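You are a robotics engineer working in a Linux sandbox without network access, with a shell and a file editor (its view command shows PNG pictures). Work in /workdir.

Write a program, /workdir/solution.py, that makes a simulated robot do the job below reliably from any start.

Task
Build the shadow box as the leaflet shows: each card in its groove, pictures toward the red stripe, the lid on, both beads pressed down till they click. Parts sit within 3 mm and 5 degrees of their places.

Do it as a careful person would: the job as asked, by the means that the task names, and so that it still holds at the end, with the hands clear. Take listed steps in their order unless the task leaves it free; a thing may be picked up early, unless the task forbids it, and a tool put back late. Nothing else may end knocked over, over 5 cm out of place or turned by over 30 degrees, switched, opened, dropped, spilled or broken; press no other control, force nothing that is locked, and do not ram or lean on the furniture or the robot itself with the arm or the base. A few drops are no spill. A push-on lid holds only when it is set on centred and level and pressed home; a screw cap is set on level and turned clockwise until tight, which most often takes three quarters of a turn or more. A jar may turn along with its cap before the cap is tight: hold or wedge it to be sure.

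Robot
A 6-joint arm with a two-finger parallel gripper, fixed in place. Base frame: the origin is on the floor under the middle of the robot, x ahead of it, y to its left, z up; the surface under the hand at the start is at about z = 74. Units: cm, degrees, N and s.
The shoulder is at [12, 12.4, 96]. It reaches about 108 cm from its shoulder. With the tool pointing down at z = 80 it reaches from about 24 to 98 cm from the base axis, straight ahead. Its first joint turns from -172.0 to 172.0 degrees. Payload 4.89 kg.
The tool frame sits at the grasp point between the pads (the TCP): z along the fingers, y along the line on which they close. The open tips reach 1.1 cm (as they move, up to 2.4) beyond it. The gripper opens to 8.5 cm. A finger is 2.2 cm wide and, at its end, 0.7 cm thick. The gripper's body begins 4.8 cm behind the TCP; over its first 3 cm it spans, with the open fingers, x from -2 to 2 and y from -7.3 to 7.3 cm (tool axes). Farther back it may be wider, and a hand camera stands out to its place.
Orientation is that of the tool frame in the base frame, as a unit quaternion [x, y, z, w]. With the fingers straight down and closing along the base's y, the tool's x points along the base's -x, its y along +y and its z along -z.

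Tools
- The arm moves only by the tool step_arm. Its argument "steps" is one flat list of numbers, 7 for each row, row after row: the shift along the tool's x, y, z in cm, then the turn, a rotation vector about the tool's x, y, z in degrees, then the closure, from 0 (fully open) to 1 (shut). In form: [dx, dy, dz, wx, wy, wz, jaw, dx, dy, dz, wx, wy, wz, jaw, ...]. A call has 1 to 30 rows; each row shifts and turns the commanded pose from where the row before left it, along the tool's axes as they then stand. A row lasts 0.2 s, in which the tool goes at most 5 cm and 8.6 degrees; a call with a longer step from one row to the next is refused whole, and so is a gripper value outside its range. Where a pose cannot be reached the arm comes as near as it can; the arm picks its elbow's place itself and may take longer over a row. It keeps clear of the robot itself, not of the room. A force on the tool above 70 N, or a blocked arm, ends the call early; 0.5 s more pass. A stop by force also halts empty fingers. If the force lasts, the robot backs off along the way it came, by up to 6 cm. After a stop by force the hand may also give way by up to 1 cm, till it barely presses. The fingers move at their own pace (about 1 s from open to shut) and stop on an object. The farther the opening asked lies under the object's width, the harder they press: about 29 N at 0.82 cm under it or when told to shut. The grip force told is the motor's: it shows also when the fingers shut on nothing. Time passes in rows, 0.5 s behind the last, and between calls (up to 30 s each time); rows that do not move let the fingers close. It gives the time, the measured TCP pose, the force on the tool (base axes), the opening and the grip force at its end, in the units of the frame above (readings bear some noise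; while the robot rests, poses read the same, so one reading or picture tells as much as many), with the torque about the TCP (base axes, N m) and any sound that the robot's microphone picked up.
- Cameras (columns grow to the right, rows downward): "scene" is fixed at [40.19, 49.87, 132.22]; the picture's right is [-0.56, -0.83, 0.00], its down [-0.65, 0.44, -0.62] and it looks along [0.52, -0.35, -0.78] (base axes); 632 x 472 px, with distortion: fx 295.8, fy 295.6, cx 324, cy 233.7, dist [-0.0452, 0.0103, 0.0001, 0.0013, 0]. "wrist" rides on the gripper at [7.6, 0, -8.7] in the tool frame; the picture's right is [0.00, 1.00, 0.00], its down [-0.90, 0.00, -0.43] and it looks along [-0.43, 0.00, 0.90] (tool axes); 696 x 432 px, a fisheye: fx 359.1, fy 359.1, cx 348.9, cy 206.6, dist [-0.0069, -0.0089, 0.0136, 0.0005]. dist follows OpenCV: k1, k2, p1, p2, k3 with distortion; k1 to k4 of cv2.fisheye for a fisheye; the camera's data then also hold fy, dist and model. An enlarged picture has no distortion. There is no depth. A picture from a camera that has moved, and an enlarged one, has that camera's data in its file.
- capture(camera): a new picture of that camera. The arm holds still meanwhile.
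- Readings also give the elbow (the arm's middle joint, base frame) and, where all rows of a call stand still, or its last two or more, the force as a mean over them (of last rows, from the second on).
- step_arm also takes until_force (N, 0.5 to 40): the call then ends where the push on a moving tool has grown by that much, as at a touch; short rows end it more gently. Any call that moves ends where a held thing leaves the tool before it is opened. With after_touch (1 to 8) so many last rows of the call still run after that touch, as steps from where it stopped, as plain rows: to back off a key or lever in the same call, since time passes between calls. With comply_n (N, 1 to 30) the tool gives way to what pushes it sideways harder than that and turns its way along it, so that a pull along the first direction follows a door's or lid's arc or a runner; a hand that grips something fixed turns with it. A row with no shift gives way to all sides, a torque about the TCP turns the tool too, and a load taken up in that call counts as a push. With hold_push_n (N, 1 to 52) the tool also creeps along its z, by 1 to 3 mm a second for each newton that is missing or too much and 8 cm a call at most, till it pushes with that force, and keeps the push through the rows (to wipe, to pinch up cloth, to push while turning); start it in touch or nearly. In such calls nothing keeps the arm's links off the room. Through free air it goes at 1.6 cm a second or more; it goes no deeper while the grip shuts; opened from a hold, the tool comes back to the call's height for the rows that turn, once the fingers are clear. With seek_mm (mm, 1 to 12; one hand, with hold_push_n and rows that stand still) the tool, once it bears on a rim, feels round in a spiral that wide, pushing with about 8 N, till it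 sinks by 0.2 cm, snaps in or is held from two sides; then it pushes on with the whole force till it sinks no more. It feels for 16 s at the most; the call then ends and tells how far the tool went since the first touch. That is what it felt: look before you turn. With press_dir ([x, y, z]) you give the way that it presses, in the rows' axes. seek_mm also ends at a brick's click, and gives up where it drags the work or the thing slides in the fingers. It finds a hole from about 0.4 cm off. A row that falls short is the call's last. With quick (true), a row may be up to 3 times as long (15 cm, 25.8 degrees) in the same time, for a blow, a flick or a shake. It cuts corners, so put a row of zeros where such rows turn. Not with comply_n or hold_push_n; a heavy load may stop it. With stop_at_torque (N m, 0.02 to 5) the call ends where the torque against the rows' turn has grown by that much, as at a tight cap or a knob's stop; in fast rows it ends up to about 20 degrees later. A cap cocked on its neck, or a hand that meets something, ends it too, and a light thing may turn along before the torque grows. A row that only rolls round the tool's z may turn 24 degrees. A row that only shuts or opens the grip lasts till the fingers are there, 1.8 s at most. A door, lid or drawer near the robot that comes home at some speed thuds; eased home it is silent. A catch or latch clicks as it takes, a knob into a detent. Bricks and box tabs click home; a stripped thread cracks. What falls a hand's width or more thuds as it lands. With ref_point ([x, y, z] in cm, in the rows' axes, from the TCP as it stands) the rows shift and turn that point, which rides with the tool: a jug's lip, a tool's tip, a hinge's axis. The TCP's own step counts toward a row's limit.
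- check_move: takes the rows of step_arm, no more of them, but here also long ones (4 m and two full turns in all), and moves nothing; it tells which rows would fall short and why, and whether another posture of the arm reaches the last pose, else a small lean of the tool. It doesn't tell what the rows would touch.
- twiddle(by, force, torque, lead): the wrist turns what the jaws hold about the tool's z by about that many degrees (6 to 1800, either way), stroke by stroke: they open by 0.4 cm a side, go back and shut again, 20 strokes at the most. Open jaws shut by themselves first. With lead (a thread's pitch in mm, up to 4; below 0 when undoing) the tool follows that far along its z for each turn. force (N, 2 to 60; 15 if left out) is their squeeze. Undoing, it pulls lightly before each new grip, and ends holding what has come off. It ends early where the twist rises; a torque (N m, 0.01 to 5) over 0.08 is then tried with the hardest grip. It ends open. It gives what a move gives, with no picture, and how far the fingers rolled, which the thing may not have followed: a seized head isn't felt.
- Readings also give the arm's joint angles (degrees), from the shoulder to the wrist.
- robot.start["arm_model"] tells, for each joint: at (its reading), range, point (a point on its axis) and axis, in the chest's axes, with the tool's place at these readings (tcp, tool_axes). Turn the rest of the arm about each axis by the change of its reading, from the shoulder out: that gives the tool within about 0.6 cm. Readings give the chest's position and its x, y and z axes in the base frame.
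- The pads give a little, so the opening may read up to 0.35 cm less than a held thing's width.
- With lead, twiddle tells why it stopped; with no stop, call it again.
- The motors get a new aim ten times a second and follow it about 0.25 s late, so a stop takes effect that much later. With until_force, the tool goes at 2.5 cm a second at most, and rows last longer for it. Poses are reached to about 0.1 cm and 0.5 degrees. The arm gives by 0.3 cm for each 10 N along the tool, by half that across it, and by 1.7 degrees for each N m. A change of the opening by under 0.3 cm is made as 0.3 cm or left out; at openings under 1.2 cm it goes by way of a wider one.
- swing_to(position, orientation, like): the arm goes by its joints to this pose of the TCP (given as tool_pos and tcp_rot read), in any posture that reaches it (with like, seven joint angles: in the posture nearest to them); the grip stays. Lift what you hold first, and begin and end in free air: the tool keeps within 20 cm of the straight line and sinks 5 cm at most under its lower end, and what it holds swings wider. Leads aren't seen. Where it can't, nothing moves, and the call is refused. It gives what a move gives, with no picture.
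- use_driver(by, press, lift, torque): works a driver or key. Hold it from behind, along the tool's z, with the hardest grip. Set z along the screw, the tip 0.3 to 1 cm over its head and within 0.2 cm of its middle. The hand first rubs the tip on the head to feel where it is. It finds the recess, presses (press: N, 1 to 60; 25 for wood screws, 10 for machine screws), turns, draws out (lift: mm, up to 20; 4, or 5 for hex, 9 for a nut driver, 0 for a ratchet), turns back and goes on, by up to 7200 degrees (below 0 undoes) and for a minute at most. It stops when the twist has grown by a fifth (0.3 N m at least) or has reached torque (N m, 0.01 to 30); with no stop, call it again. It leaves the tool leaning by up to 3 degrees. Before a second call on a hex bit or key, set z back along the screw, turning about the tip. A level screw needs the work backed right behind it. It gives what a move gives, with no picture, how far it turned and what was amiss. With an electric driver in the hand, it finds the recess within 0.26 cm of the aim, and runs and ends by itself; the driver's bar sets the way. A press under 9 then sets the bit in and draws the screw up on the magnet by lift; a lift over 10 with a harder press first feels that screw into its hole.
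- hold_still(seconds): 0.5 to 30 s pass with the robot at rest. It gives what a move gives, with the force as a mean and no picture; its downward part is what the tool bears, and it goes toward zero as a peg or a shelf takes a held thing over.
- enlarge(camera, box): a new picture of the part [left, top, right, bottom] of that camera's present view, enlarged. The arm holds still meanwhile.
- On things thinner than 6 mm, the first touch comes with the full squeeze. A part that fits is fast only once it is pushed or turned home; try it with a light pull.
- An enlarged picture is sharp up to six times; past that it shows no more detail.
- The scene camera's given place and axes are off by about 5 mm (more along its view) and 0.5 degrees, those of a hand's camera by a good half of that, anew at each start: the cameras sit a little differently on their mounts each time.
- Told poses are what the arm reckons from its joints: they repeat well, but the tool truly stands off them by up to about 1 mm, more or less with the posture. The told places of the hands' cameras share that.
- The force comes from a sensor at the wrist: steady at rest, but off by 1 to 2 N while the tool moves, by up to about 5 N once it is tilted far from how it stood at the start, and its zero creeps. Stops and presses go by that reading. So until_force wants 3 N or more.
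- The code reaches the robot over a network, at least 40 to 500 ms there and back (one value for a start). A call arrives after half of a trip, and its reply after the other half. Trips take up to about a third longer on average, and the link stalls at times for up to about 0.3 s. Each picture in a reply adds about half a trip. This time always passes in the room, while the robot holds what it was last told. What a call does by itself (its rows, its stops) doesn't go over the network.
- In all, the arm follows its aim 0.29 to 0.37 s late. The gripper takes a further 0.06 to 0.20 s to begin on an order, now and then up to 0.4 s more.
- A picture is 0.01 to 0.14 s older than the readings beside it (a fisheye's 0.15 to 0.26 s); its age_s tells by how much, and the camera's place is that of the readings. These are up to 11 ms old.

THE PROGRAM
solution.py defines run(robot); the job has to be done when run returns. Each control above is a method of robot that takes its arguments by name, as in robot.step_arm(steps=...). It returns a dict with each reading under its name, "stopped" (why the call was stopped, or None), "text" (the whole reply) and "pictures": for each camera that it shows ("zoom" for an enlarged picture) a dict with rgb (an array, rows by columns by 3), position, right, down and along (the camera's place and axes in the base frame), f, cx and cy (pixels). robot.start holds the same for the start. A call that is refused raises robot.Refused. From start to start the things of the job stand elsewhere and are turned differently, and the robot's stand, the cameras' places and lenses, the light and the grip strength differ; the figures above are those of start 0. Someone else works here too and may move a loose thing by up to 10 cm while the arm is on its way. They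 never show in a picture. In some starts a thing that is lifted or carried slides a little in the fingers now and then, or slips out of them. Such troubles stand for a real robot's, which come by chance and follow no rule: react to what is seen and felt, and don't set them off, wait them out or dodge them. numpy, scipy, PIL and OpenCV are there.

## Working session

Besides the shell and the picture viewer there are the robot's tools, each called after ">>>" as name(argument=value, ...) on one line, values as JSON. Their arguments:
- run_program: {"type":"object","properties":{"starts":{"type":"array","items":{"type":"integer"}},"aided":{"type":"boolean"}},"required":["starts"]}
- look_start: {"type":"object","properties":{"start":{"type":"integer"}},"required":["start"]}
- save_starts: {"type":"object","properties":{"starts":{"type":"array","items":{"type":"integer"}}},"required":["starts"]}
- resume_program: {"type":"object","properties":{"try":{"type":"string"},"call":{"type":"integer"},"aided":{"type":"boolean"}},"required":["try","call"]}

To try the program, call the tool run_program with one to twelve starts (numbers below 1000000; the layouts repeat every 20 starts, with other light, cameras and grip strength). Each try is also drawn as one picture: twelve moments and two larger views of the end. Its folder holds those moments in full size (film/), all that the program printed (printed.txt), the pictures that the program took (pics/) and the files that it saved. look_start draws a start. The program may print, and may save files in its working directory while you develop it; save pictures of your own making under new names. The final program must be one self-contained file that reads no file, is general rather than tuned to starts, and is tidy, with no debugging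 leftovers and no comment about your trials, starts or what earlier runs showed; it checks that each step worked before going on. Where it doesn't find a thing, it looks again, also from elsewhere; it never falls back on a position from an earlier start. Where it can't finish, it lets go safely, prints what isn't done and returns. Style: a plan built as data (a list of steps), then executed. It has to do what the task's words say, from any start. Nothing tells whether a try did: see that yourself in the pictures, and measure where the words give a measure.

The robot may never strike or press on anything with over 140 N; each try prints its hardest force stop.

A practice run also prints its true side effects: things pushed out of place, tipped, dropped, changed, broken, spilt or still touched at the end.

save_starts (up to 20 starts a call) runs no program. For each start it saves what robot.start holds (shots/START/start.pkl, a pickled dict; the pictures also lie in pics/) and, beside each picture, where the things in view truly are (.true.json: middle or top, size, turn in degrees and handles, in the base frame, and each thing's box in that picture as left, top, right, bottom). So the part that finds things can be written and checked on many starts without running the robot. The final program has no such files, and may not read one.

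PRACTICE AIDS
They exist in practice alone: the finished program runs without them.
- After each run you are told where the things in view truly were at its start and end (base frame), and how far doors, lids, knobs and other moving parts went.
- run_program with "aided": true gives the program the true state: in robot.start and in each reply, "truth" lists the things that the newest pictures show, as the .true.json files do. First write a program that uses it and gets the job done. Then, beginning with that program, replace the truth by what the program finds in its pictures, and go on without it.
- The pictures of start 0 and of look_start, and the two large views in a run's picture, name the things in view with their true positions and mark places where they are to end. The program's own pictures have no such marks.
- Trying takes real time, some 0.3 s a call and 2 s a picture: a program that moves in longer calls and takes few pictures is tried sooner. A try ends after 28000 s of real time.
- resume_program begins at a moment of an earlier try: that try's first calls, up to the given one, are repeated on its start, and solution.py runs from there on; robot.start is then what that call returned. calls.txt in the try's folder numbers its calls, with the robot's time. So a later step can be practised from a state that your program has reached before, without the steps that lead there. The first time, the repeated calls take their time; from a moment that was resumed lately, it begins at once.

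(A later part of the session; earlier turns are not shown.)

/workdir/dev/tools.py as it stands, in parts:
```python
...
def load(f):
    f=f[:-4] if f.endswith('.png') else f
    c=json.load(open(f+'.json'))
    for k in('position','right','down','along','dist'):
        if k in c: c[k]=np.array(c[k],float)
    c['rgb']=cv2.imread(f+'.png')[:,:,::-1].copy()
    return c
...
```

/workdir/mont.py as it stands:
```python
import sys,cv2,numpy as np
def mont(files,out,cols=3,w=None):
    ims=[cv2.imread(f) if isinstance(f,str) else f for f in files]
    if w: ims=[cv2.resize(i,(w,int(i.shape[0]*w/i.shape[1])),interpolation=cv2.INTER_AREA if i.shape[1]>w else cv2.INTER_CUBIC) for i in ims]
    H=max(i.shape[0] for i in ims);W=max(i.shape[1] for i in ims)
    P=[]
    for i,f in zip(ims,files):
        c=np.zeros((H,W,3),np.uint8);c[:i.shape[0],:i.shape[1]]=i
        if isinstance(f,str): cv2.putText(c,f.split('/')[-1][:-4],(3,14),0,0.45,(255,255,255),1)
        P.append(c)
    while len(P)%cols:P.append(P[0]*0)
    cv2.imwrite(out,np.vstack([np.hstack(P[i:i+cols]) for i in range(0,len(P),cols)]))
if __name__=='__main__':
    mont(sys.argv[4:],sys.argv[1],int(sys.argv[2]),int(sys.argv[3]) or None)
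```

```bash
cd /workdir && ls runs/029_start49 runs/029_start49/pics | head -30; cat src/30_vision.py | head -260
```

```text
runs/029_start49:
calls.txt
film
film.png
log.txt
pics
printed.txt
solution.py
state.pkl

runs/029_start49/pics:
000_scene.json
000_scene.png
000_wrist.json
000_wrist.png
002_scene.json
002_scene.png
005_wrist.json
005_wrist.png
009_scene.json
009_scene.png
012_scene.json
012_scene.png
015_scene.json
015_scene.png
018_scene.json
018_scene.png
021_scene.json
021_scene.png
024_scene.json
# ---------------------------------------------------------------- pictures

class View:
    """A picture and its camera. `lens` corrects what is told: shift, turn and focal length in percent."""

    def __init__(self, picture, opening=None, lens=np.zeros(7), cast=np.zeros(3, np.float32)):
        self.picture, self.lens = picture, lens
        self.told = framed([picture[k] for k in ("right", "down", "along")], picture["position"])
        self.fingers, self.backdrop = [] if opening is None else finger_solids(opening), []
        self.log = cv2.GaussianBlur(np.log(picture["rgb"].astype(np.float32) + 20), (0, 0), 0.8) - cast
        self.size = np.array(self.log.shape[1::-1])

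    @property
    def pose(self):
        return self.told @ nudge(self.lens)

    @property
    def eye(self):
        return self.pose[:3, 3]

    @property
    def tool(self):
        return self.told @ inv(MOUNT)

    def scale(self, point):
        """Pixels to a cm at this point."""
        return self.picture["f"] / norm(point - self.eye, axis=-1)

    def pixels(self, points, lens=None):
        """Where points of the base frame show in the picture."""
        lens, p = self.lens if lens is None else lens, self.picture
        x, y, z = np.moveaxis(carry(inv(self.told @ nudge(lens)), points), -1, 0)
        z = np.maximum(z, 1e-3)
        a, b, d = x / z, y / z, p.get("dist")
        r2 = a * a + b * b + 1e-12
        if d is not None and p["model"] == "fisheye":
            t = np.arctan(np.sqrt(r2))
            k = t * np.polyval([*d[3::-1], 1], t * t) / np.sqrt(r2)
            a, b = a * k, b * k
        elif d is not None:
            k = np.polyval([d[4], d[1], d[0], 1], np.minimum(r2, 3))
            a, b = (a * k + 2 * d[2] * a * b + d[3] * (r2 + 2 * a * a),
                    b * k + 2 * d[3] * a * b + d[2] * (r2 + 2 * b * b))
        gain = 1 + lens[6] / 100
        return np.stack([p["cx"] + gain * p["f"] * a, p["cy"] + gain * p.get("fy", p["f"]) * b], -1)

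    def rays(self, uv):
        """The directions in which places of an enlarged picture lie."""
        p = self.picture
        flat = (np.asarray(uv) - (p["cx"], p["cy"])) / (p["f"] * (1 + self.lens[6] / 100))
        return unit(np.insert(flat, 2, 1, axis=-1)) @ self.pose[:3, :3].T

    def sees(self, points, solids=()):
        """Which points lie in the picture, behind neither the fingers nor the solids."""
        uv = self.pixels(points)
        seen = np.all((uv > 3) & (uv < self.size - 4), axis=1)
        cover = moved_solids(self.tool, self.fingers) + list(solids)
        seen[seen] = first_hit(self.eye, points[seen] - self.eye, cover) > 1
        return seen

    def plain(self, uv):
        """Which places of an enlarged picture have no backdrop behind them, whose print can pass for any part."""
        return np.isinf(first_hit(self.eye, self.rays(uv.reshape(-1, 2)), self.backdrop)).reshape(uv.shape[:-1])

    def sample(self, uv):
        """The logarithm of the colour at a two-dimensional array of pixel places."""
        return cv2.remap(self.log, uv.astype(np.float32), None, cv2.INTER_LINEAR, borderMode=cv2.BORDER_REPLICATE)

    @cached_property
    def grain(self):
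        """For each pixel the doubled angle of the edge there, as a vector that is near 1 long at a clear edge."""
        gx, gy = (cv2.Sobel(self.log, cv2.CV_32F, i, 1 - i, scale=1 / 8) for i in (1, 0))
        xx, yy, xy = (gx * gx).sum(2), (gy * gy).sum(2), (gx * gy).sum(2)
        return np.dstack([yy - xx, -2 * xy]) / (xx + yy + 0.03 ** 2)[..., None]

    def agreement(self, a, b, blur):
        """How well edges of the picture run from points a toward points b close by, within `blur` cm."""
        uv = self.pixels(a)
        x, y = np.moveaxis(unit(self.pixels(b) - uv), -1, 0)
        grain = cv2.GaussianBlur(self.grain, (0, 0), blur * np.median(self.scale(a[:, 0])))
        column, row = np.moveaxis(np.clip(np.round(uv), -1, self.size).astype(int), -1, 0)
        grain = np.pad(grain, ((0, 1), (0, 1), (0, 0)))[row, column]
        return grain[..., 0] * (x * x - y * y) + grain[..., 1] * 2 * x * y

    def edges_near(self, points, tangents, radius):
        """For each point of an edge: the picture's edge beside it, its normal, and whether there is one."""
        uv = self.pixels(points)
        along = self.pixels(points + 0.01 * tangents) - uv
        end_on = norm(along, axis=1) < 0.002 * self.scale(points)
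        along = unit(along)
        normal = along[:, ::-1] * (-1, 1)
        offsets = np.arange(-radius - 1, radius + 1.01, 0.5)
        line = uv[:, None] + offsets[:, None] * normal[:, None]
        profile = np.mean([self.sample(line + t * along[:, None]) for t in (-3, -1.5, 0, 1.5, 3)], axis=0)
        slope = norm(profile[:, 2:] - profile[:, :-2], axis=2)
        before, here, after = slope[:, :-2], slope[:, 1:-1], slope[:, 2:]
        peaks, offsets = np.where((here > before) & (here >= after), here, 0), offsets[2:-2]
        weight = np.minimum(peaks, 0.15) * np.exp(-(offsets / radius) ** 2)
        best = np.arange(len(uv)), weight.argmax(1)
        fine = 0.25 * (before[best] - after[best]) / np.minimum(before[best] - 2 * here[best] + after[best], -1e-6)
        return uv + (offsets[best[1]] + fine)[:, None] * normal, normal, (peaks[best] > 0.035) & ~end_on


def score_of(fit):
    return fit[1]


def solve(residuals, x, spread, steps):
    """Gauss-Newton steps that let outliers count little; x is drawn to zero by its `spread`."""
    for _ in range(steps):
        r = residuals(x)
        J = np.stack([(residuals(x + d) - r) / 1e-3 for d in 1e-3 * np.eye(len(x))], 1)
        weight, pull = 0.1 / (1 + r * r), 1 / np.square(spread)
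        x = x - np.linalg.solve(J.T @ (J * weight[:, None]) + np.diag(pull), J.T @ (r * weight) + pull * x)
    return x


def fit_edges(views, shape, pose_of, x, spread, radii, cover=(), lens_of=lambda x, i: None):
    """Lays a shape on the edges of pictures. Its pose, and the lens of view i, are functions of x.

    Returns x and the support: the share of the shape's visible points that have an edge right at them.
    """
    def gaps(x):
        return np.concatenate([((views[i].pixels(carry(pose_of(x), points), lens_of(x, i)) - uv) * normal).sum(1)
                               for i, points, uv, normal in matches])

    for radius in radii:
        T, matches, visible = pose_of(x), [], 0.0
        for i, view in enumerate(views):
            view.lens = view.lens if lens_of(x, i) is None else lens_of(x, i)
            edges = shape.outline(view, T)
            seen = view.sees(carry(T, edges.points), moved_solids(T, edges.solids) + list(cover))
            visible += seen.sum() + 0.03 * len(seen)
            if seen.any():
                points, tangents = edges.points[seen], edges.tangents[seen] @ T[:3, :3].T
                uv, normal, found = view.edges_near(carry(T, points), tangents, radius)
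                matches.append((i, points[found], uv[found], normal[found]))
        if sum(len(points) for _, points, _, _ in matches) < 6:
            return x, 0.0
        x = solve(lambda x: gaps(x) * 4 / radius, x, spread, 3)
    return x, np.sum(np.abs(gaps(x)) < 1.2) / visible


def fit_pose(views, shape, guess, spread, radii, cover=()):
    """The pose of a shape near a guess, and its support."""
    x, support = fit_edges(views, shape, lambda x: guess @ nudge(x), np.zeros(6), spread, radii, cover)
    return guess @ nudge(x), support


def scores(view, points, tangents, poses, blur):
    """For each pose of these edge points, how well the view bears it out."""
    return view.agreement(carry_all(poses, points), carry_all(poses, points + 0.01 * tangents), blur).mean(1)


def search_pose(views, shape, guess, spread, blur, cover=(), tries=2000):
    """Tries many poses round a guess, then ever closer round the best, and fits the winner."""
    random, best = np.random.default_rng(0), guess[None]
    for scale in 0.6 ** np.arange(5 + int(max(spread[:3]))):
        poses = np.repeat(best, tries // len(best), axis=0) @ nudges(random.normal(size=(tries, 6)) * spread * scale)
        score = np.zeros(tries)
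        for view in views:
            edges = shape.outline(view, best[0])
            seen = view.sees(carry(best[0], edges.points), moved_solids(best[0], edges.solids) + list(cover))
            i = random.permutation(np.flatnonzero(seen))[:150]
            score += len(i) and len(i) * scores(view, edges.points[i], edges.tangents[i], poses, blur * scale)
        best = poses[np.argsort(-score)[:40]]
    return fit_pose(views, shape, best[0], spread, (5, 3, 2), cover)


def calibrate(views, case, cover):
    """The correction of the hand's camera and the case's pose on which views of it agree, and the support."""
    def case_of(x):
        return case @ nudge([*x[7:10], 0, 0, x[10]])

    def gaps(x):
        return np.concatenate([view.pixels(carry(case_of(x), points), x[:7]) - uv for view, uv in places]).ravel() / 10

    points, spread = CASE.points[::10], [0.3] * 6 + [0.6] + [1] * 4
    singly = [search_pose([view], CASE, case, [0.5, 0.5, 0.4, 0.3, 0.3, 0.7], 0.3, cover) for view in views]
    places = [(view, view.pixels(carry(pose, points))) for view, (pose, _) in zip(views, singly)]
    x, support = fit_edges(views, CASE, case_of, solve(gaps, np.zeros(11), spread, 6), spread, (5, 3, 2), cover,
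                           lens_of=lambda x, i: x[:7])
    return x[:7], case_of(x), support


def match_flat(view, area, reach, cell, headings, feature, patches):
    """Searches the plane of the pose `area`, within `reach` (x, y) of it, for a pattern of rectangles.

    A patch is (x0, x1, y0, y1, weight); the weighted means of the feature are summed. Returns pose and score.
    """
    margin = np.abs(np.array(patches)[:, :4]).max() + cell
    half = int((np.hypot(*reach) + margin) / cell)
    n, pad = 2 * half + 1, int(margin / cell)
    grid = np.dstack([*np.meshgrid(*[np.arange(-half, half + 1) * cell] * 2, indexing="ij"), np.zeros((n, n))])
    points = carry(area, grid)
    seen = view.sees(points.reshape(-1, 3)).reshape(n, n)
    if not seen.any():
        return area, 0.0
    values = feature(view.sample(view.pixels(points)))
    values = np.where(seen, values - values[seen].mean(), 0).astype(np.float32)
    inner, best = grid[pad:n - pad, pad:n - pad], (area, -np.inf)
    for heading in headings:
        sums = cv2.integral(cv2.warpAffine(values, cv2.getRotationMatrix2D((half, half), -heading, 1), (n, n)))
        score = 0
        for *bounds, weight in patches:
            i0, i1, j0, j1 = np.round(np.array(bounds) / cell + 0.5).astype(int) + pad
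            window = [[sums[i:i + n - 2 * pad, j:j + n - 2 * pad] for j in (j0, j1)] for i in (i0, i1)]
            score += weight * (window[1][1] - window[1][0] - window[0][1] + window[0][0]) / ((i1 - i0) * (j1 - j0))
        score[np.any(np.abs(carry(spin("z", heading), inner)[..., :2]) > reach, axis=2)] = -np.inf
        at = np.unravel_index(score.argmax(), score.shape)
        if score[at] > best[1]:
            best = area @ spin("z", heading) @ shift(*inner[at]), score[at]
    return best


def redness(log):
    return log[..., 0] - log[..., 1]


def find_board(view):
    """The rough pose of the light board on the table, its back away from the robot, and the support."""
    x0, x1, y0, y1 = BOARD
    wide = (x1 - x0) / 2
    patches = [(-wide, wide, y0, y1, 1), (-wide - 3, -wide, y0, y1, -0.35), (wide, wide + 3, y0, y1, -0.35),
               (-wide, wide, y0 - 3, y0, -0.15), (-wide, wide, y1, y1 + 3, -0.15)]

    def wood(log):
        return np.minimum(redness(log), np.percentile(redness(view.log), 80)) + 0.15 * log[..., 1].clip(4.5, 5.3)

    area = shift(45, 0, TABLE_Z + BOARD_THICKNESS)
    pose, _ = match_flat(view, area, (50, 85), 1.0, np.arange(-90, 90, 2), wood, patches)
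    if pose[:2, 0] @ pose[:2, 3] < 0:
        pose = pose @ spin("z", 180)
    return fit_pose([view], BARE_BOARD, pose @ shift(wide - x1), [3, 3, 0.01, 0.01, 0.01, 3], (8, 5, 3, 2))


def find_leaflet(view, kit):
    """The pose of the leaflet behind the board, which is redder than the table, and the support."""
    def paper(log):
        return (redness(log) - BACK_LOOK[0]).clip(-0.14, -0.04)

    w = LEAFLET_HALF
    patches = [(0, 4, -w, w, 1), (-1.5, 0, -w, w, -0.4), (0, 4, -w - 5, -w - 1, -0.15), (0, 4, w + 1, w + 5, -0.15)]
    area = kit @ shift(BOARD[1] + 9, 0, -BOARD_THICKNESS)
    pose, _ = match_flat(view, area, (8, 20), 0.5, np.arange(-20, 21), paper, patches)
    return search_pose([view], LEAFLET, pose, [0.2, 0.7, 0.01, 0.01, 0.01, 0.5], 0.4)


def tinted(view, uv, looks):
    """Which pixel places have the tint of one of the looks."""
    log = view.sample(uv)
    tints = (log - log[..., 1:2])[..., ::2]
    alike = [norm(tints - look[:2], axis=-1) < 0.04 + 0.3 * norm(look) for look in looks]
    return np.any(alike, axis=0) & view.plain(uv)


def straight_edges(view, looks):
    """The rays to both ends of the long straight edges in an enlarged picture that have these looks on a side."""
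    layers = [np.clip((view.log[..., c] - 3) * 97, 0, 255).astype(np.uint8) for c in (0, 2)]
    found = [cv2.createLineSegmentDetector().detect(layer)[0] for layer in layers]
```

```bash
cd /workdir && python mont.py /tmp/m.png 2 1300 runs/029_start49/pics/002_scene.png runs/029_start49/pics/005_wrist.png runs/029_start49/pics/009_scene.png runs/029_start49/pics/012_scene.png; cat runs/029_start49/pics/002_scene.json; sed -n 1,30p runs/029_start49/calls.txt | cut -c1-200
```

```text
{"position": [22.14, 49.68, 132.42], "right": [-0.9199, -0.3922, 0.0], "down": [-0.0849, 0.1992, -0.9763], "along": [0.3829, -0.898, -0.2166], "f": 300.6, "cx": 324.0, "cy": 233.7, "fy": 300.4, "dist": [-0.0452, 0.0103, 0.0001, 0.0013, 0], "model": "radial", "age_s": 0.072}1 1.3 s step_arm
2 1.4 s capture
3 5.1 s step_arm
4 6.2 s hold_still
5 6.3 s capture
6 8.5 s step_arm
7 9.8 s step_arm
8 9.9 s capture
9 11.4 s step_arm
10 12.7 s step_arm
11 12.8 s capture
12 15.0 s step_arm
13 16.3 s step_arm
14 16.4 s capture
15 18.5 s step_arm
16 19.8 s step_arm
17 19.9 s capture
18 22.1 s step_arm
19 23.4 s step_arm
20 23.5 s capture
21 25.0 s step_arm
22 26.3 s step_arm
23 26.4 s capture
24 28.5 s step_arm
25 29.8 s step_arm
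26 29.9 s capture
27 35.4 s step_arm
28 36.7 s step_arm
29 36.8 s capture
30 40.2 s step_arm
```

View /tmp/m.png

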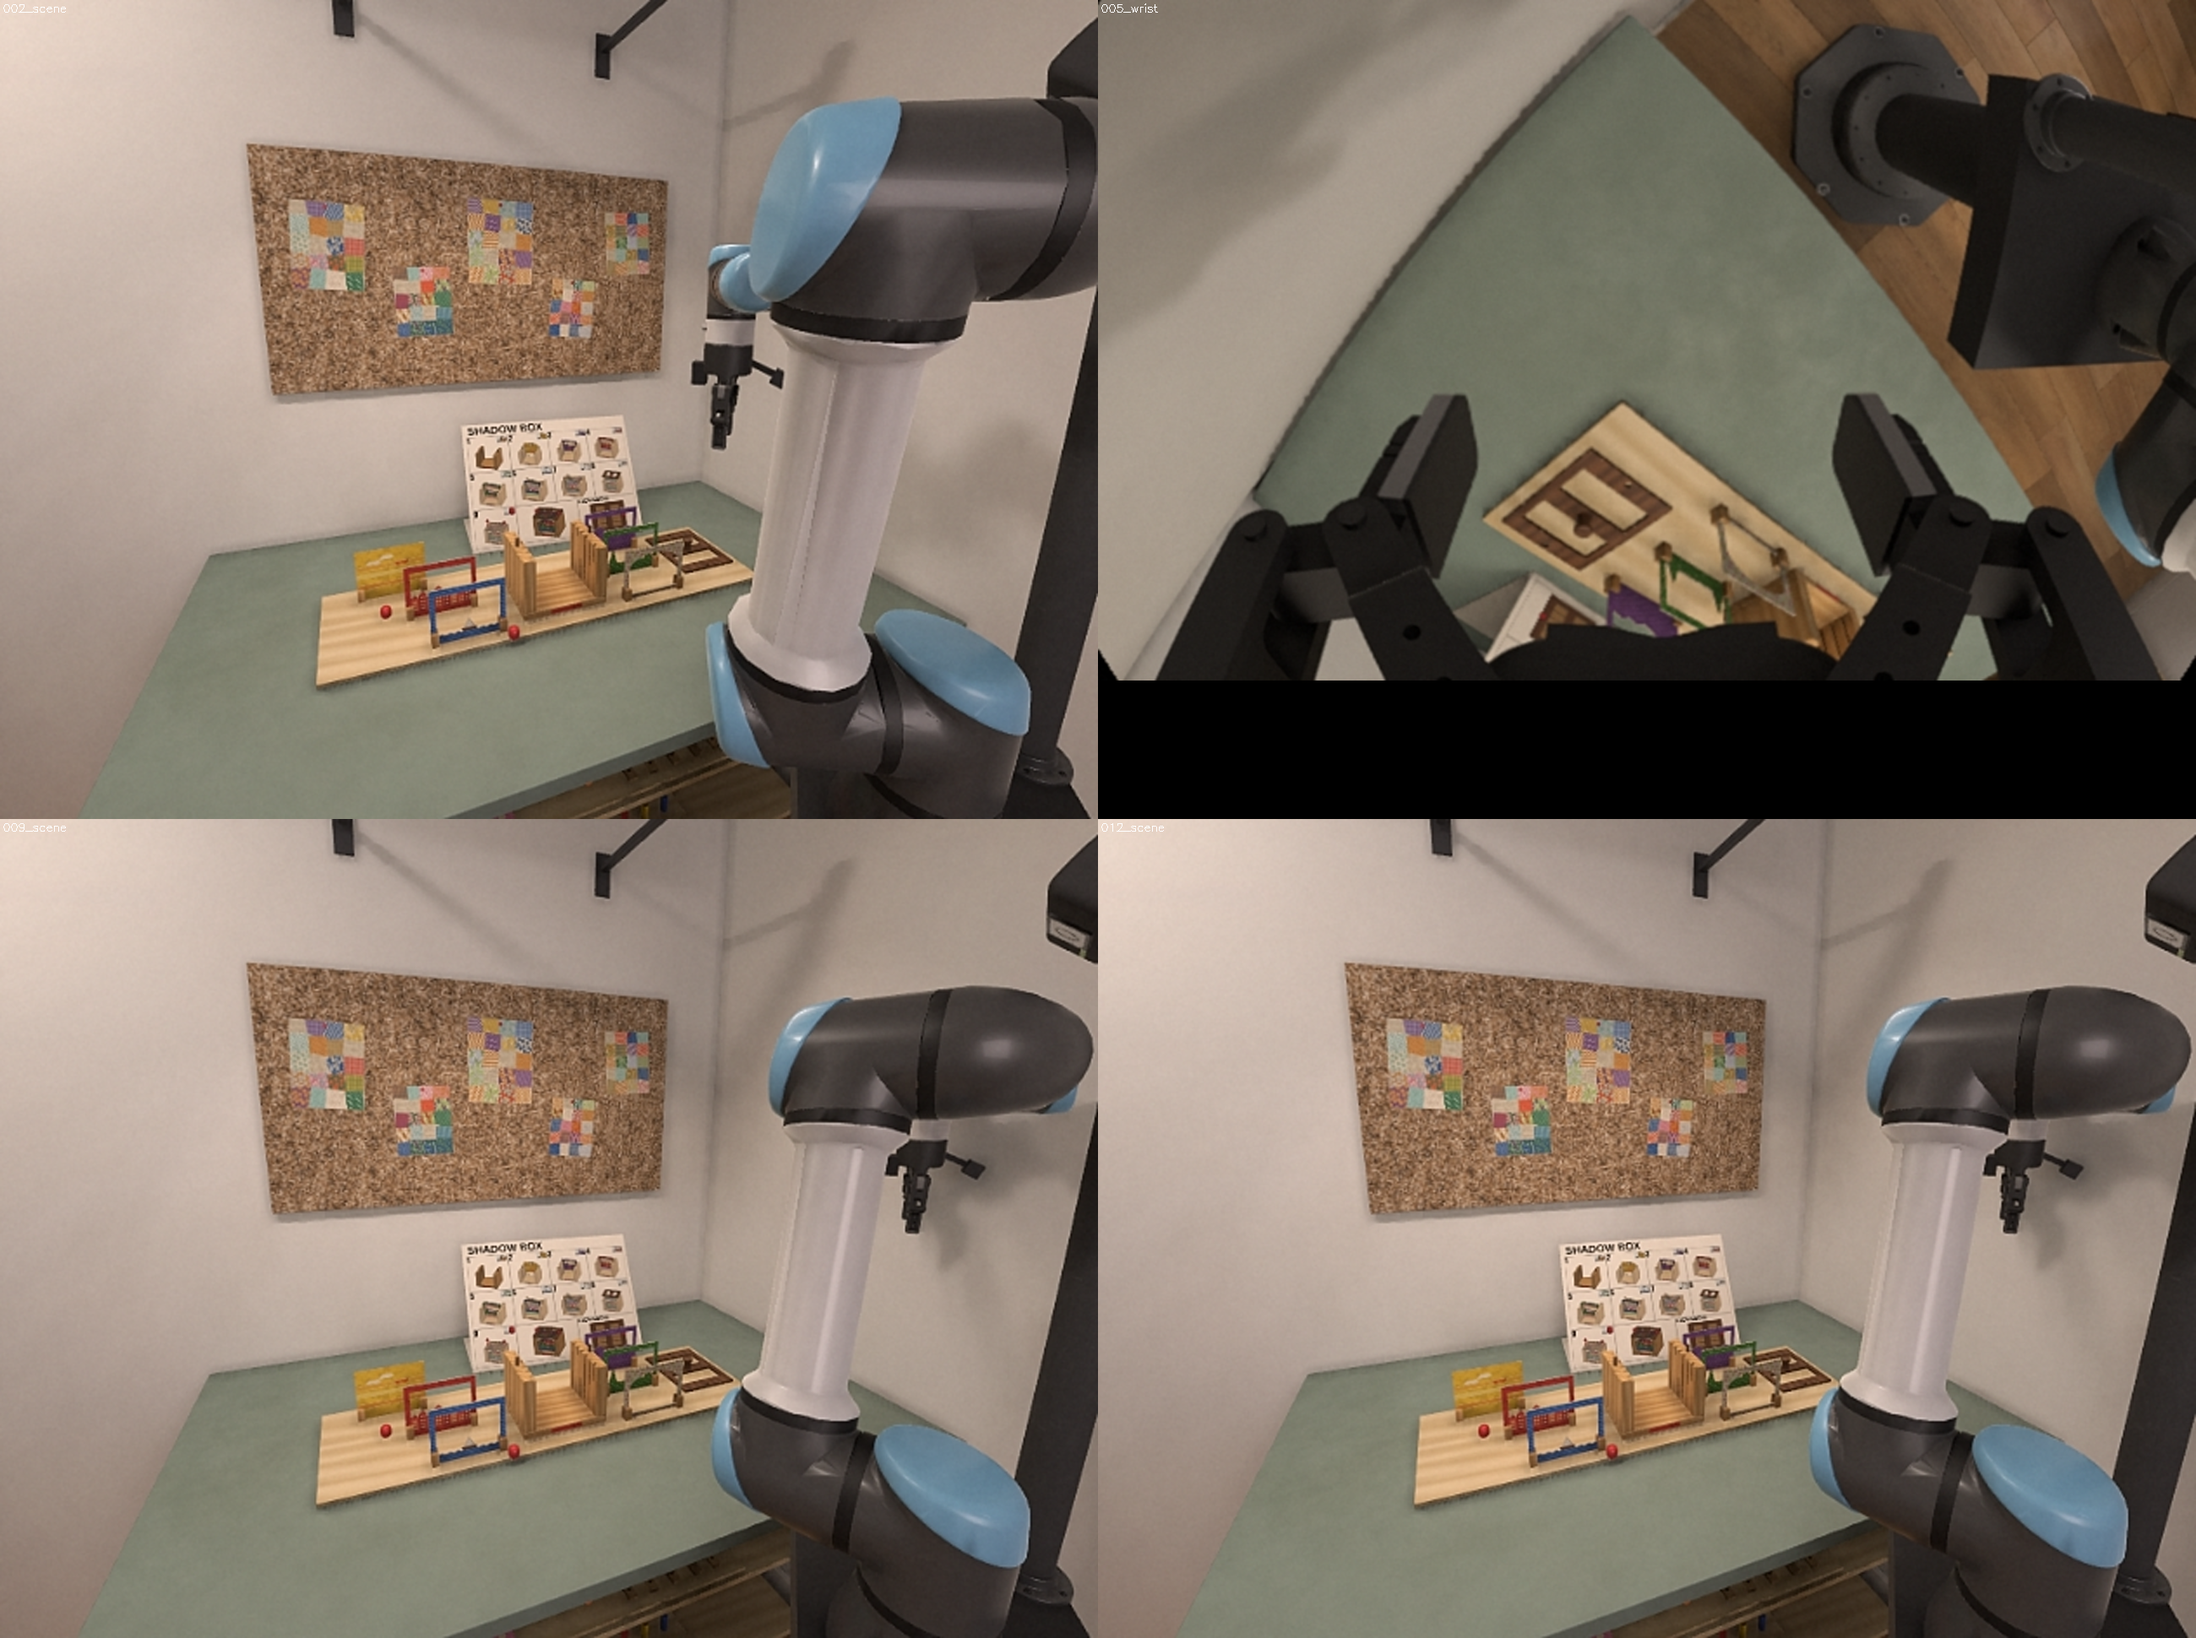

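>>> save_starts(starts=[1009,1029,1049,1069,1089,1109,1013,1033,1053,1073,1093,1113,1000,1001,1002,1003,1004,1005,1006,1007])

```text
shots/1009: start.pkl, pics/000_scene.true.json, pics/000_wrist.true.json
shots/1029: start.pkl, pics/000_scene.true.json, pics/000_wrist.true.json
shots/1049: start.pkl, pics/000_scene.true.json, pics/000_wrist.true.json
shots/1069: start.pkl, pics/000_scene.true.json, pics/000_wrist.true.json
shots/1089: start.pkl, pics/000_scene.true.json, pics/000_wrist.true.json
shots/1109: start.pkl, pics/000_scene.true.json, pics/000_wrist.true.json
shots/1013: start.pkl, pics/000_scene.true.json, pics/000_wrist.true.json
shots/1033: start.pkl, pics/000_scene.true.json, pics/000_wrist.true.json
shots/1053: start.pkl, pics/000_scene.true.json, pics/000_wrist.true.json
shots/1073: start.pkl, pics/000_scene.true.json, pics/000_wrist.true.json
shots/1093: start.pkl, pics/000_scene.true.json, pics/000_wrist.true.json
shots/1113: start.pkl, pics/000_scene.true.json, pics/000_wrist.true.json
shots/1000: start.pkl, pics/000_scene.true.json, pics/000_wrist.true.json
shots/1001: start.pkl, pics/000_scene.true.json, pics/000_wrist.true.json
shots/1002: start.pkl, pics/000_scene.true.json, pics/000_wrist.true.json
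shots/1003: start.pkl, pics/000_scene.true.json, pics/000_wrist.true.json
shots/1004: start.pkl, pics/000_scene.true.json, pics/000_wrist.true.json
shots/1005: start.pkl, pics/000_scene.true.json, pics/000_wrist.true.json
shots/1006: start.pkl, pics/000_scene.true.json, pics/000_wrist.true.json
shots/1007: start.pkl, pics/000_scene.true.json, pics/000_wrist.true.json
```

```bash
cd /workdir && ls shots | tr '\n' ' '; cat dev/replay.py; sed -n 1,155p src/10_geometry.py
```

```text
0 1 10 1000 1001 1002 1003 1004 1005 1006 1007 1009 1013 1029 1033 1049 1053 1069 1073 1089 1093 11 1109 1113 12 13 14 15 16 17 18 19 2 3 4 5 6 7 8 9 from tools import load
from sol import *
import glob,pickle,time,json
np.set_printoptions(precision=2,suppress=True,linewidth=180)
class Run:
    def __init__(s,name):
        s.dir=f'/workdir/runs/{name}'; s.files=[f for f in sorted(glob.glob(s.dir+'/pics/*.png'),key=lambda f:int(f.split('/')[-1].split('_')[0])) if '/000_' not in f]
        s.state=pickle.load(open(s.dir+'/state.pkl','rb'))
        if len(s.files)!=len(s.state): print('count mismatch',len(s.files),len(s.state))
    def view(s,k):
        st=s.state[k-1]; f=s.files[k-1]
        v=View(load(f)) if 'scene' in f else View(load(f),st['opening'],st['lens'],s.cast(st))
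        if st['poses']['leaflet'] is not None: v.backdrop=moved_solids(st['poses']['leaflet'],BACKDROP)
        return v
    def cast(s,st):
        if 'cast' in st: return st['cast']
        if not hasattr(s,'c'):
            v=View(load(s.files[1])); w=v.sample(v.pixels(carry(s.state[3]['kit'],np.linspace(BARE_BOARD.points,BARE_BOARD.points/2,5)[1:]))); s.c=np.median(w-w[...,1:2],axis=(0,1))
        return s.c
    def job(s,k):
        st=s.state[k-1]; start=pickle.load(open('/workdir/shots/%d/start.pkl'%(int(s.dir.split('start')[-1])%20),'rb'))
        class R: pass
        r=R(); r.start=start; r.Refused=KeyError; j=Job(r); j.kit=st['kit']; j.arm.lens=st['lens']; j.in_hand=st['in_hand']
        j.arm.reading=dict(start,tool_pos=st['tool'][:3,3],tcp_rot=Rotation.from_matrix(st['tool'][:3,:3]).as_quat(),gripper_width=st['opening'])
        for n,p in st['poses'].items(): j.parts[n].pose=p
        j.held=j.parts[st['held'][0]] if st['held'] else None
        return j
def draw(view,items,scale=1):
    im=cv2.resize(view.picture['rgb'][:,:,::-1].copy(),None,fx=scale,fy=scale,interpolation=cv2.INTER_CUBIC)
    for (shape,pose),col in zip(items,[(0,255,0),(255,0,255),(255,255,0),(0,255,255)]*5):
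        p=carry(pose,shape.points); p=p[view.sees(p,moved_solids(pose,shape.solids))]
        for u in (view.pixels(p)+.5)*scale-.5: cv2.circle(im,tuple((u*16).round().astype(int)),12,col,-1,cv2.LINE_AA,4)
    return im
def at_home(j):
    j.arm.reading=dict(j.arm.robot.start,gripper_width=8.5); j.arm.offset=np.zeros(3)
def why(j):
    import collections
    def choose(part,opening,release,grasps):
        arm=j.arm; n=collections.Counter(); t=time.time(); best=-9
        rooms=np.concatenate([j.room([part.pose@g.pose for g in grasps[i:i+60]],opening,part) for i in range(0,len(grasps),60)])
        for grasp,room in zip(grasps,rooms):
            before=part.pose@grasp.before
            if room<=.03: n['room']+=1; continue
            approach=line(before,part.pose@grasp.pose,.7)
            if j.room([before]+approach,opening,part).min()<.03: n['approach']+=1; continue
            goals=[g for g in grasp.goals if j.room(g@grasp.hold,release,part)[0]>0]
            if not goals: n['goalroom']+=1; continue
            way=j.way(arm.pose,arm.joints,before,opening)
            if not way: n['way']+=1; continue
            postures=arm.chain.follow(approach,way[1])
            if not postures: n['reach']+=1; continue
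            load=part.points(inv(grasp.hold))[::4]
            for goal in goals[:6]:
                if j.way(approach[-1],postures[-1],goal@grasp.hold,release,part,load=load):
                    print('   ok',dict(n),round(room,2),(inv(j.kit)@part.pose@grasp.pose)[:3,[0,2,3]].T.round(2).tolist(),round(time.time()-t)); raise KeyError
            n['carry']+=1
        print('   none',dict(n),'best room',rooms.max().round(2),round(time.time()-t))
    j.choose_grasp=choose
# ---------------------------------------------------------------- poses and shapes

def shift(x=0.0, y=0.0, z=0.0):
    T = np.eye(4)
    T[:3, 3] = x, y, z
    return T


def nudge(v):
    """The pose of a shift v[:3] and a rotation vector v[3:6] in degrees."""
    T = shift(*v[:3])
    T[:3, :3] = cv2.Rodrigues(np.radians(np.asarray(v[3:6], float)))[0]
    return T


def nudges(vs):
    poses = np.tile(np.eye(4), (len(vs), 1, 1))
    poses[:, :3, 3], poses[:, :3, :3] = vs[:, :3], Rotation.from_rotvec(vs[:, 3:], degrees=True).as_matrix()
    return poses


def spin(axis, degrees):
    return nudge(degrees * np.eye(6)[3 + "xyz".index(axis)])


def step_between(A, B):
    """The six numbers v with A @ nudge(v) == B."""
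    D = inv(A) @ B
    return np.r_[D[:3, 3], Rotation.from_matrix(D[:3, :3]).as_rotvec(degrees=True)]


def carry(T, points):
    return np.asarray(points, float) @ T[:3, :3].T + T[:3, 3]


def carry_all(poses, points):
    return points @ poses[:, :3, :3].transpose(0, 2, 1) + poses[:, None, :3, 3]


def unit(v):
    return v / (norm(v, axis=-1, keepdims=True) + 1e-12)


def framed(axes, position):
    """The pose with these three axes, made exactly square."""
    u, _, vt = np.linalg.svd(np.transpose(axes))
    T = shift(*position)
    T[:3, :3] = u @ vt
    return T


def pointing_down(heading, lean=0.0):
    """Fingers down and the camera's side toward `heading`; the hand leans to that side by `lean`."""
    return spin("z", heading) @ spin("x", 180) @ spin("y", -lean)


def edge_of(half, side):
    """The middle of the edge that lies `side` degrees round a rectangle of this half size, with x outward."""
    return spin("z", side) @ shift(half[side % 180 // 90])


def heading_of(T):
    return np.degrees(np.arctan2(T[1, 0], T[0, 0]))


def tilt_of(T):
    return np.degrees(np.arccos(np.clip(T[2, 2], -1, 1)))


def near(A, B, distance, angle):
    v = step_between(A, B)
    return norm(v[:3]) < distance and norm(v[3:]) < angle


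def prism(outline, axis, low, high):
    """Edges and bounding planes (normal, offset) of a convex outline drawn out along an axis."""
    n = len(outline)
    corners = np.zeros((2, n, 3))
    corners[:, :, [i for i in range(3) if i != axis]] = outline
    corners[:, :, axis] = [[min(low, high)], [max(low, high)]]
    following = np.roll(corners, -1, axis=1)
    edges = np.concatenate([np.stack(corners, 1), np.stack([corners, following], 2).reshape(-1, 2, 3)])
    along = np.eye(3)[axis]
    normals = unit(np.cross(along, following[0] - corners[0]))
    normals *= np.sign(normals[0] @ (corners[0, 0] - corners[0].mean(0)))
    normals = np.vstack([normals, along, -along])
    return edges, np.c_[normals, (corners.reshape(-1, 3) @ normals.T).max(0)]


def block(x0, x1, y0, y1, z0, z1):
    return prism([(x0, y0), (x1, y0), (x1, y1), (x0, y1)], 2, z0, z1)


def ring(x, y, z, radius, n=16):
    a = np.linspace(0, 2 * np.pi, n + 1)
    points = np.c_[np.cos(a), np.sin(a), 0 * a] * radius / np.cos(np.pi / n) + (x, y, z)
    return np.stack([points[:-1], points[1:]], 1)


def moved_solids(T, solids):
    return [np.c_[s[:, :3] @ T[:3, :3].T, s[:, 3] + s[:, :3] @ T[:3, :3].T @ T[:3, 3]] for s in solids]


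def distance_to(solids, points):
    """A lower bound of each point's distance from the nearest solid; below zero inside."""
    return np.min([(points @ s[:, :3].T - s[:, 3]).max(-1) for s in solids], axis=0)


def first_hit(eye, rays, solids):
    """How many times its length each ray from the eye runs till it enters a solid."""
    nearest = np.full(len(rays), np.inf)
    for s in solids:
        rate = rays @ s[:, :3].T
        rate[np.abs(rate) < 1e-9] = 1e-9
        t = (s[:, 3] - 0.012 - s[:, :3] @ eye) / rate
        enters, leaves = np.where(rate < 0, t, 0).max(1), np.where(rate > 0, t, np.inf).min(1)
        nearest = np.where(enters < leaves, np.minimum(nearest, enters), nearest)
    return nearest


class Shape:
    """Points along a thing's edges, and the convex solids that it is made of."""

    def __init__(self, edges, solids, spacing):
        points, tangents = [], []
        for a, b in np.concatenate(edges):
            n = max(1, int(norm(b - a) / spacing))
            points.append(a + np.outer((np.arange(n) + 0.5) / n, b - a))
            tangents.append(np.tile(unit(b - a), (n, 1)))
        self.points, self.tangents, self.solids = np.vstack(points), np.vstack(tangents), solids

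    @classmethod
    def of(cls, parts, spacing):
        return cls([p[0] for p in parts], [p[1] for p in parts], spacing)

    def joined(self, other, pose):
        both = copy(self)
        both.points = np.vstack([self.points, carry(pose, other.points)])
        both.tangents = np.vstack([self.tangents, other.tangents @ pose[:3, :3].T])
        both.solids = self.solids + moved_solids(pose, other.solids)
        return both

    def outline(self, view, pose):
        return self


class RoundShape(Shape):
    """A convex thing without edges: what a view shows of it is its outline."""

    def outline(self, view, pose):
        uv = view.pixels(carry(pose, self.points)).astype(np.float32)
        hull = self.points[cv2.convexHull(uv, returnPoints=False)[:, 0]]
        return Shape([np.stack([hull, np.roll(hull, -1, axis=0)], 1)], [], 0.1)
```

```bash
cd /workdir && cat src/20_models.py | sed -n 1,124p; python - <<'E'
import json
print(json.dumps(json.load(open('shots/1009/pics/000_wrist.true.json')))[:1500])
E
cat dev/tools.py | head -30; python mont.py /tmp/m.png 5 400 $(for i in 1009 1013 1000 1001 1002 1003 1004 1005 1006 1007 8 10 11 12 14 15 16 17 18 19; do echo shots/$i/pics/000_wrist.png; done)
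```

```text
def case_shape():
    (wide, long), floor, top = CASE_HALF, CASE_FLOOR, CASE_TOP
    parts = [block(-wide, wide, -long, long, 0, floor)]
    for side in (1, -1):
        wall = [(6.48, floor), (long, floor), (long, top - 0.24), (long - 0.15, top), (6.63, top), (6.48, top - 0.24)]
        parts.append(prism([(side * y, z) for y, z in wall], 0, -wide, wide))
        for i in range(-3, 4):
            a, b = np.clip(i * GROOVE_PITCH + np.array([-0.8, 0.8]), -6.15, 6.15)
            rib = [(a, floor), (b, floor), (b, top - 0.38), (b - 0.25, top), (a + 0.25, top), (a, top - 0.38)]
            parts.append(prism(rib, 1, side * 5.88, side * 6.48))
    return Shape.of(parts, 0.35)


def board_shape():
    """The board with the jaws of its stands."""
    top = STAND_HEIGHT
    jaw = np.array([(0.12, 0), (0.93, 0), (0.93, top - 0.14), (0.83, top), (0.22, top), (0.12, top - 0.14)])
    jaws = [prism(jaw * (a, 1) + (x, 0), 1, y + b * 5.2, y + b * 6.4)
            for (x, y), a, b in product(STANDS, (1, -1), (1, -1))]
    return Shape.of([block(*BOARD, -BOARD_THICKNESS, 0)] + jaws, 0.6)


def card_block():
    high, wide = CARD_HALF
    return block(-high, high, -wide, wide, -CARD_THICKNESS / 2, CARD_THICKNESS / 2)


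def card_lines(lines):
    edges = [[(up - CARD_HALF[0], left, face * CARD_THICKNESS / 2) for left, up in pair]
             for line in lines for pair in zip(line, line[1:]) for face in (1, -1)]
    return Shape([np.array(edges)], [card_block()[1]], 0.25)


def lid_shape():
    """Its origin is the middle of the underside. The knob is the last of its solids."""
    (wide, long), top = CASE_HALF, LID_THICKNESS
    edges, solids = [block(-wide, wide, -long, long, 0, top)[0]], [block(-wide, wide, -1.3, 1.3, 0, top)[1]]
    for side in (1, -1):
        edges += [block(-5, 5, side * 1.3, side * 5.6, 0, top)[0], ring(0, side * PEG_Y, top, 0.405)]
        solids += [block(side * 5, side * wide, -long, long, 0, top)[1],
                   block(-wide, wide, side * 5.6, side * long, 0, top)[1]]
    return Shape(edges, solids + [prism(ring(0, 0, 0, KNOB_RADIUS, 8)[:, 0, :2], 2, 0, KNOB_TOP)[1]], 0.25)


def bead_shape():
    """Its origin is its middle; the hole is at the bottom."""
    octagon = ring(0, 0, 0, BEAD_RADIUS - 0.05, 8)[:, 0, :2]
    return RoundShape([ring(0, 0, z, radius, 32) for z, radius in BEAD_PROFILE], [prism(octagon, 2, -1, 1)[1]], 1)


def leaflet_shape(margin):
    """Its origin is the middle of the printed face's lower edge."""
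    side = [(-margin, 0), (LEAFLET_DEPTH + margin, 0), (LEAFLET_DEPTH / 2, LEAFLET_HEIGHT + 3 * margin)]
    return Shape.of([prism(side, 1, -LEAFLET_HALF - margin, LEAFLET_HALF + margin)], 0.7)


def ground_solids():
    return [block(-200, 200, -200, 200, -50, -BOARD_THICKNESS)[1], block(*BOARD, -2, 0)[1]]


def fitting_solids():
    """The stands in the rough, and the bounds of the place of work."""
    parts = [block(WORK_LIMIT_BACK, 200, -200, 200, 0, 200), block(-20, 200, -200, WORK_LIMIT_RIGHT, 0, 200)]
    for (x, y), s in product(STANDS, (1, -1)):
        parts.append(block(x - 0.93, x + 0.93, y + s * 5.2, y + s * 6.4, 0, STAND_HEIGHT))
    return [solid for _, solid in parts]


def rough_case_shape():
    wide, long = CASE_HALF
    parts = [block(-wide, wide, -long, long, 0, CASE_FLOOR)]
    for s in (1, -1):
        parts += [block(-wide, wide, s * 5.88, s * long, 0, CASE_TOP),
                  block(-0.35, 0.35, s * PEG_Y - 0.35, s * PEG_Y + 0.35, 0, PEG_TOP)]
    return Shape.of(parts, 1)


def tip_reach(opening):
    return TIP - 1.3 * (opening / FULL_OPENING) ** 3


def finger_solids(opening):
    """What the fingers hide from the hand's camera, in the tool's frame."""
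    half, tip = opening / 2, tip_reach(opening)
    solids = [block(-4, 2.4, -4, 4, -9, -4.3)[1]]
    for side in (1, -1):
        solids += [block(-1.2, 1.2, side * (half - 0.1), side * (half + 1.5), tip - 4.2, tip + 0.1)[1],
                   block(-2.1, 2.1, side * (half - 1.2), side * (half + 3.4), -8, tip - 3.7)[1]]
    return solids


@lru_cache
def hand_balls(opening):
    """Balls (x, y, z, radius) that fill the hand, in the tool's frame."""
    half, tip, share = opening / 2, tip_reach(opening), opening / FULL_OPENING
    knuckles = np.linspace((half + 1.3, tip - 3.6), (half + 2.55, tip - 5.05), 3).tolist()
    knuckles += np.linspace(knuckles[-1], (5.55 + 0.7 * share, -6.35 - 2.4 * share), 4).tolist()
    finger = [*product((-1.1, 1.1), (half, half + 0.6), [tip], [0]),
              *product(np.linspace(-0.8, 0.8, 4), [half + 0.3], tip - np.arange(0.3, 3.7, 0.5), [0.3]),
              *product((-0.6, 0.6), [half + 0.9], tip - np.arange(1.4, 3.7, 0.7), [0.5]),
              *[(x, y, z, 0.9) for x in (-1, 1) for y, z in knuckles]]
    body = [*product((-0.7, 0.7), np.linspace(-3.6, 3.6, 5), (-6.1, -8), [1.4]),
            *product([0], [0], np.arange(-9.5, -27, -2), [4.4]),
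            *product((5, 6.8, 8.6, 10.4), (-1.2, 1.2), (-8.4, -10.4, -12.4), [1.5]),
            *product([-4.5], (-1, 1), (-8, -10.5), [1.8])]
    return np.vstack([finger, np.array(finger) * (1, -1, 1, 1), body])


CASE, LID, BEAD, LEAFLET = case_shape(), lid_shape(), bead_shape(), leaflet_shape(0)
CARD, ROUGH_CASE = Shape.of([card_block()], 0.25), rough_case_shape()
KNOB = RoundShape([ring(0, 0, z, radius, 32) for z, radius in KNOB_PROFILE], [], 1)
CLOSED_CASE = CASE.joined(LID, shift(z=CASE_TOP))
CARD_MARKS = {name: card_lines(lines) for name, lines in CARD_LINES.items()}
BARE_BOARD, BOARD_WITH_STANDS = Shape.of([block(*BOARD, -BOARD_THICKNESS, 0)], 0.8), board_shape()
FILLED_CASE = [block(-CASE_HALF[0], CASE_HALF[0], -CASE_HALF[1], CASE_HALF[1], 0, CASE_TOP - 0.3)[1]]
GROUND, FITTINGS, BACKDROP = ground_solids(), fitting_solids(), leaflet_shape(2).solids
ROBOT_BODY = [block(-50, 22, -20, 20, 0, 200)[1]]
MOUNT = shift(*CAMERA_PLACE) @ spin("y", -CAMERA_PITCH) @ spin("z", 90)
UPRIGHT = shift(z=CARD_HALF[0]) @ spin("y", -90)
BEAD_RESTS = [np.eye(4), spin("y", 180)]
BEAD_RESTS += [spin("z", heading) @ spin("y", tilt) for heading in range(0, 360, 30) for tilt in (45, 90, 148)]
FLIPS = [np.eye(4), spin("x", 180), spin("y", 180), spin("z", 180)]


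{"time_s": 0.0, "things": [{"name": "yellow sunset card", "centre": [87.3, -20.9, 80.1], "size": [12.8, 0.2, 10.0], "yaw": -135.0, "tilt": 0, "foot_top_z": [75.1, 85.1], "box": [353, 338, 409, 409]}, {"name": "purple hill card", "centre": [54.1, -54.1, 80.1], "size": [12.8, 0.2, 10.0], "yaw": -135.0, "tilt": 0, "foot_top_z": [75.1, 85.1], "box": [92, 156, 186, 247]}, {"name": "red town card", "centre": [75.3, -20.2, 80.1], "size": [12.8, 0.2, 10.0], "yaw": -135.0, "tilt": 0, "foot_top_z": [75.1, 85.1], "box": [358, 286, 422, 368]}, {"name": "green tree card", "centre": [47.7, -47.7, 80.1], "size": [12.8, 0.2, 10.0], "yaw": -135.0, "tilt": 0, "foot_top_z": [75.1, 85.1], "box": [115, 105, 222, 201]}, {"name": "blue river card", "centre": [66.8, -15.9, 80.1], "size": [12.8, 0.2, 10.0], "yaw": -135.0, "tilt": 0, "foot_top_z": [75.1, 85.1], "box": [387, 234, 460, 329]}, {"name": "cream arch card", "centre": [41.4, -41.4, 80.1], "size": [12.8, 0.2, 10.0], "yaw": -135.0, "tilt": 0, "foot_top_z": [75.1, 85.1], "box": [149, 51, 267, 149]}, {"name": "slotted lid", "centre": [38.0, -61.0, 76.6], "size": [16.2, 12.4, 3.1], "yaw": -45.0, "tilt": 0, "foot_top_z": [75.1, 78.2], "box": [54, -6, 175, 155]}, {"name": "red end bead", "centre": [83.7, -14.7, 76.1], "size": [2.0, 2.0, 2.0], "yaw": 123.0, "tilt": 0, "foot_top_z": [75.1, 77.1], "box": [408, 334, 420, 347]}, {"name": "red end bead", "centre": [59.9, -18.9, 76.1], "size": [2.0, 2.0, 2.0], "yaw": -19.0, "tilt": 0, "foot_top_z": [75.1,
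import json,sys,numpy as np,cv2
sys.path.insert(0,'/workdir'); sys.path.insert(0,'/workdir/dev')
from base import project
def load(f):
    f=f[:-4] if f.endswith('.png') else f
    c=json.load(open(f+'.json'))
    for k in('position','right','down','along','dist'):
        if k in c: c[k]=np.array(c[k],float)
    c['rgb']=cv2.imread(f+'.png')[:,:,::-1].copy()
    return c
def ray(c,u,v):
    d=c['right']*(u-c['cx'])/c['f']+c['down']*(v-c['cy'])/c['f']+c['along']; return d/np.linalg.norm(d)
def onplane(c,u,v,ax,val):
    d=ray(c,u,v); return c['position']+d*(val-c['position'][ax])/d[ax]
def tri(obs):
    A=np.zeros((3,3));b=np.zeros(3)
    for c,u,v in obs:
        d=ray(c,u,v);M=np.eye(3)-np.outer(d,d);A+=M;b+=M@c['position']
    return np.linalg.solve(A,b)
np.set_printoptions(precision=3,suppress=True,linewidth=150)
```

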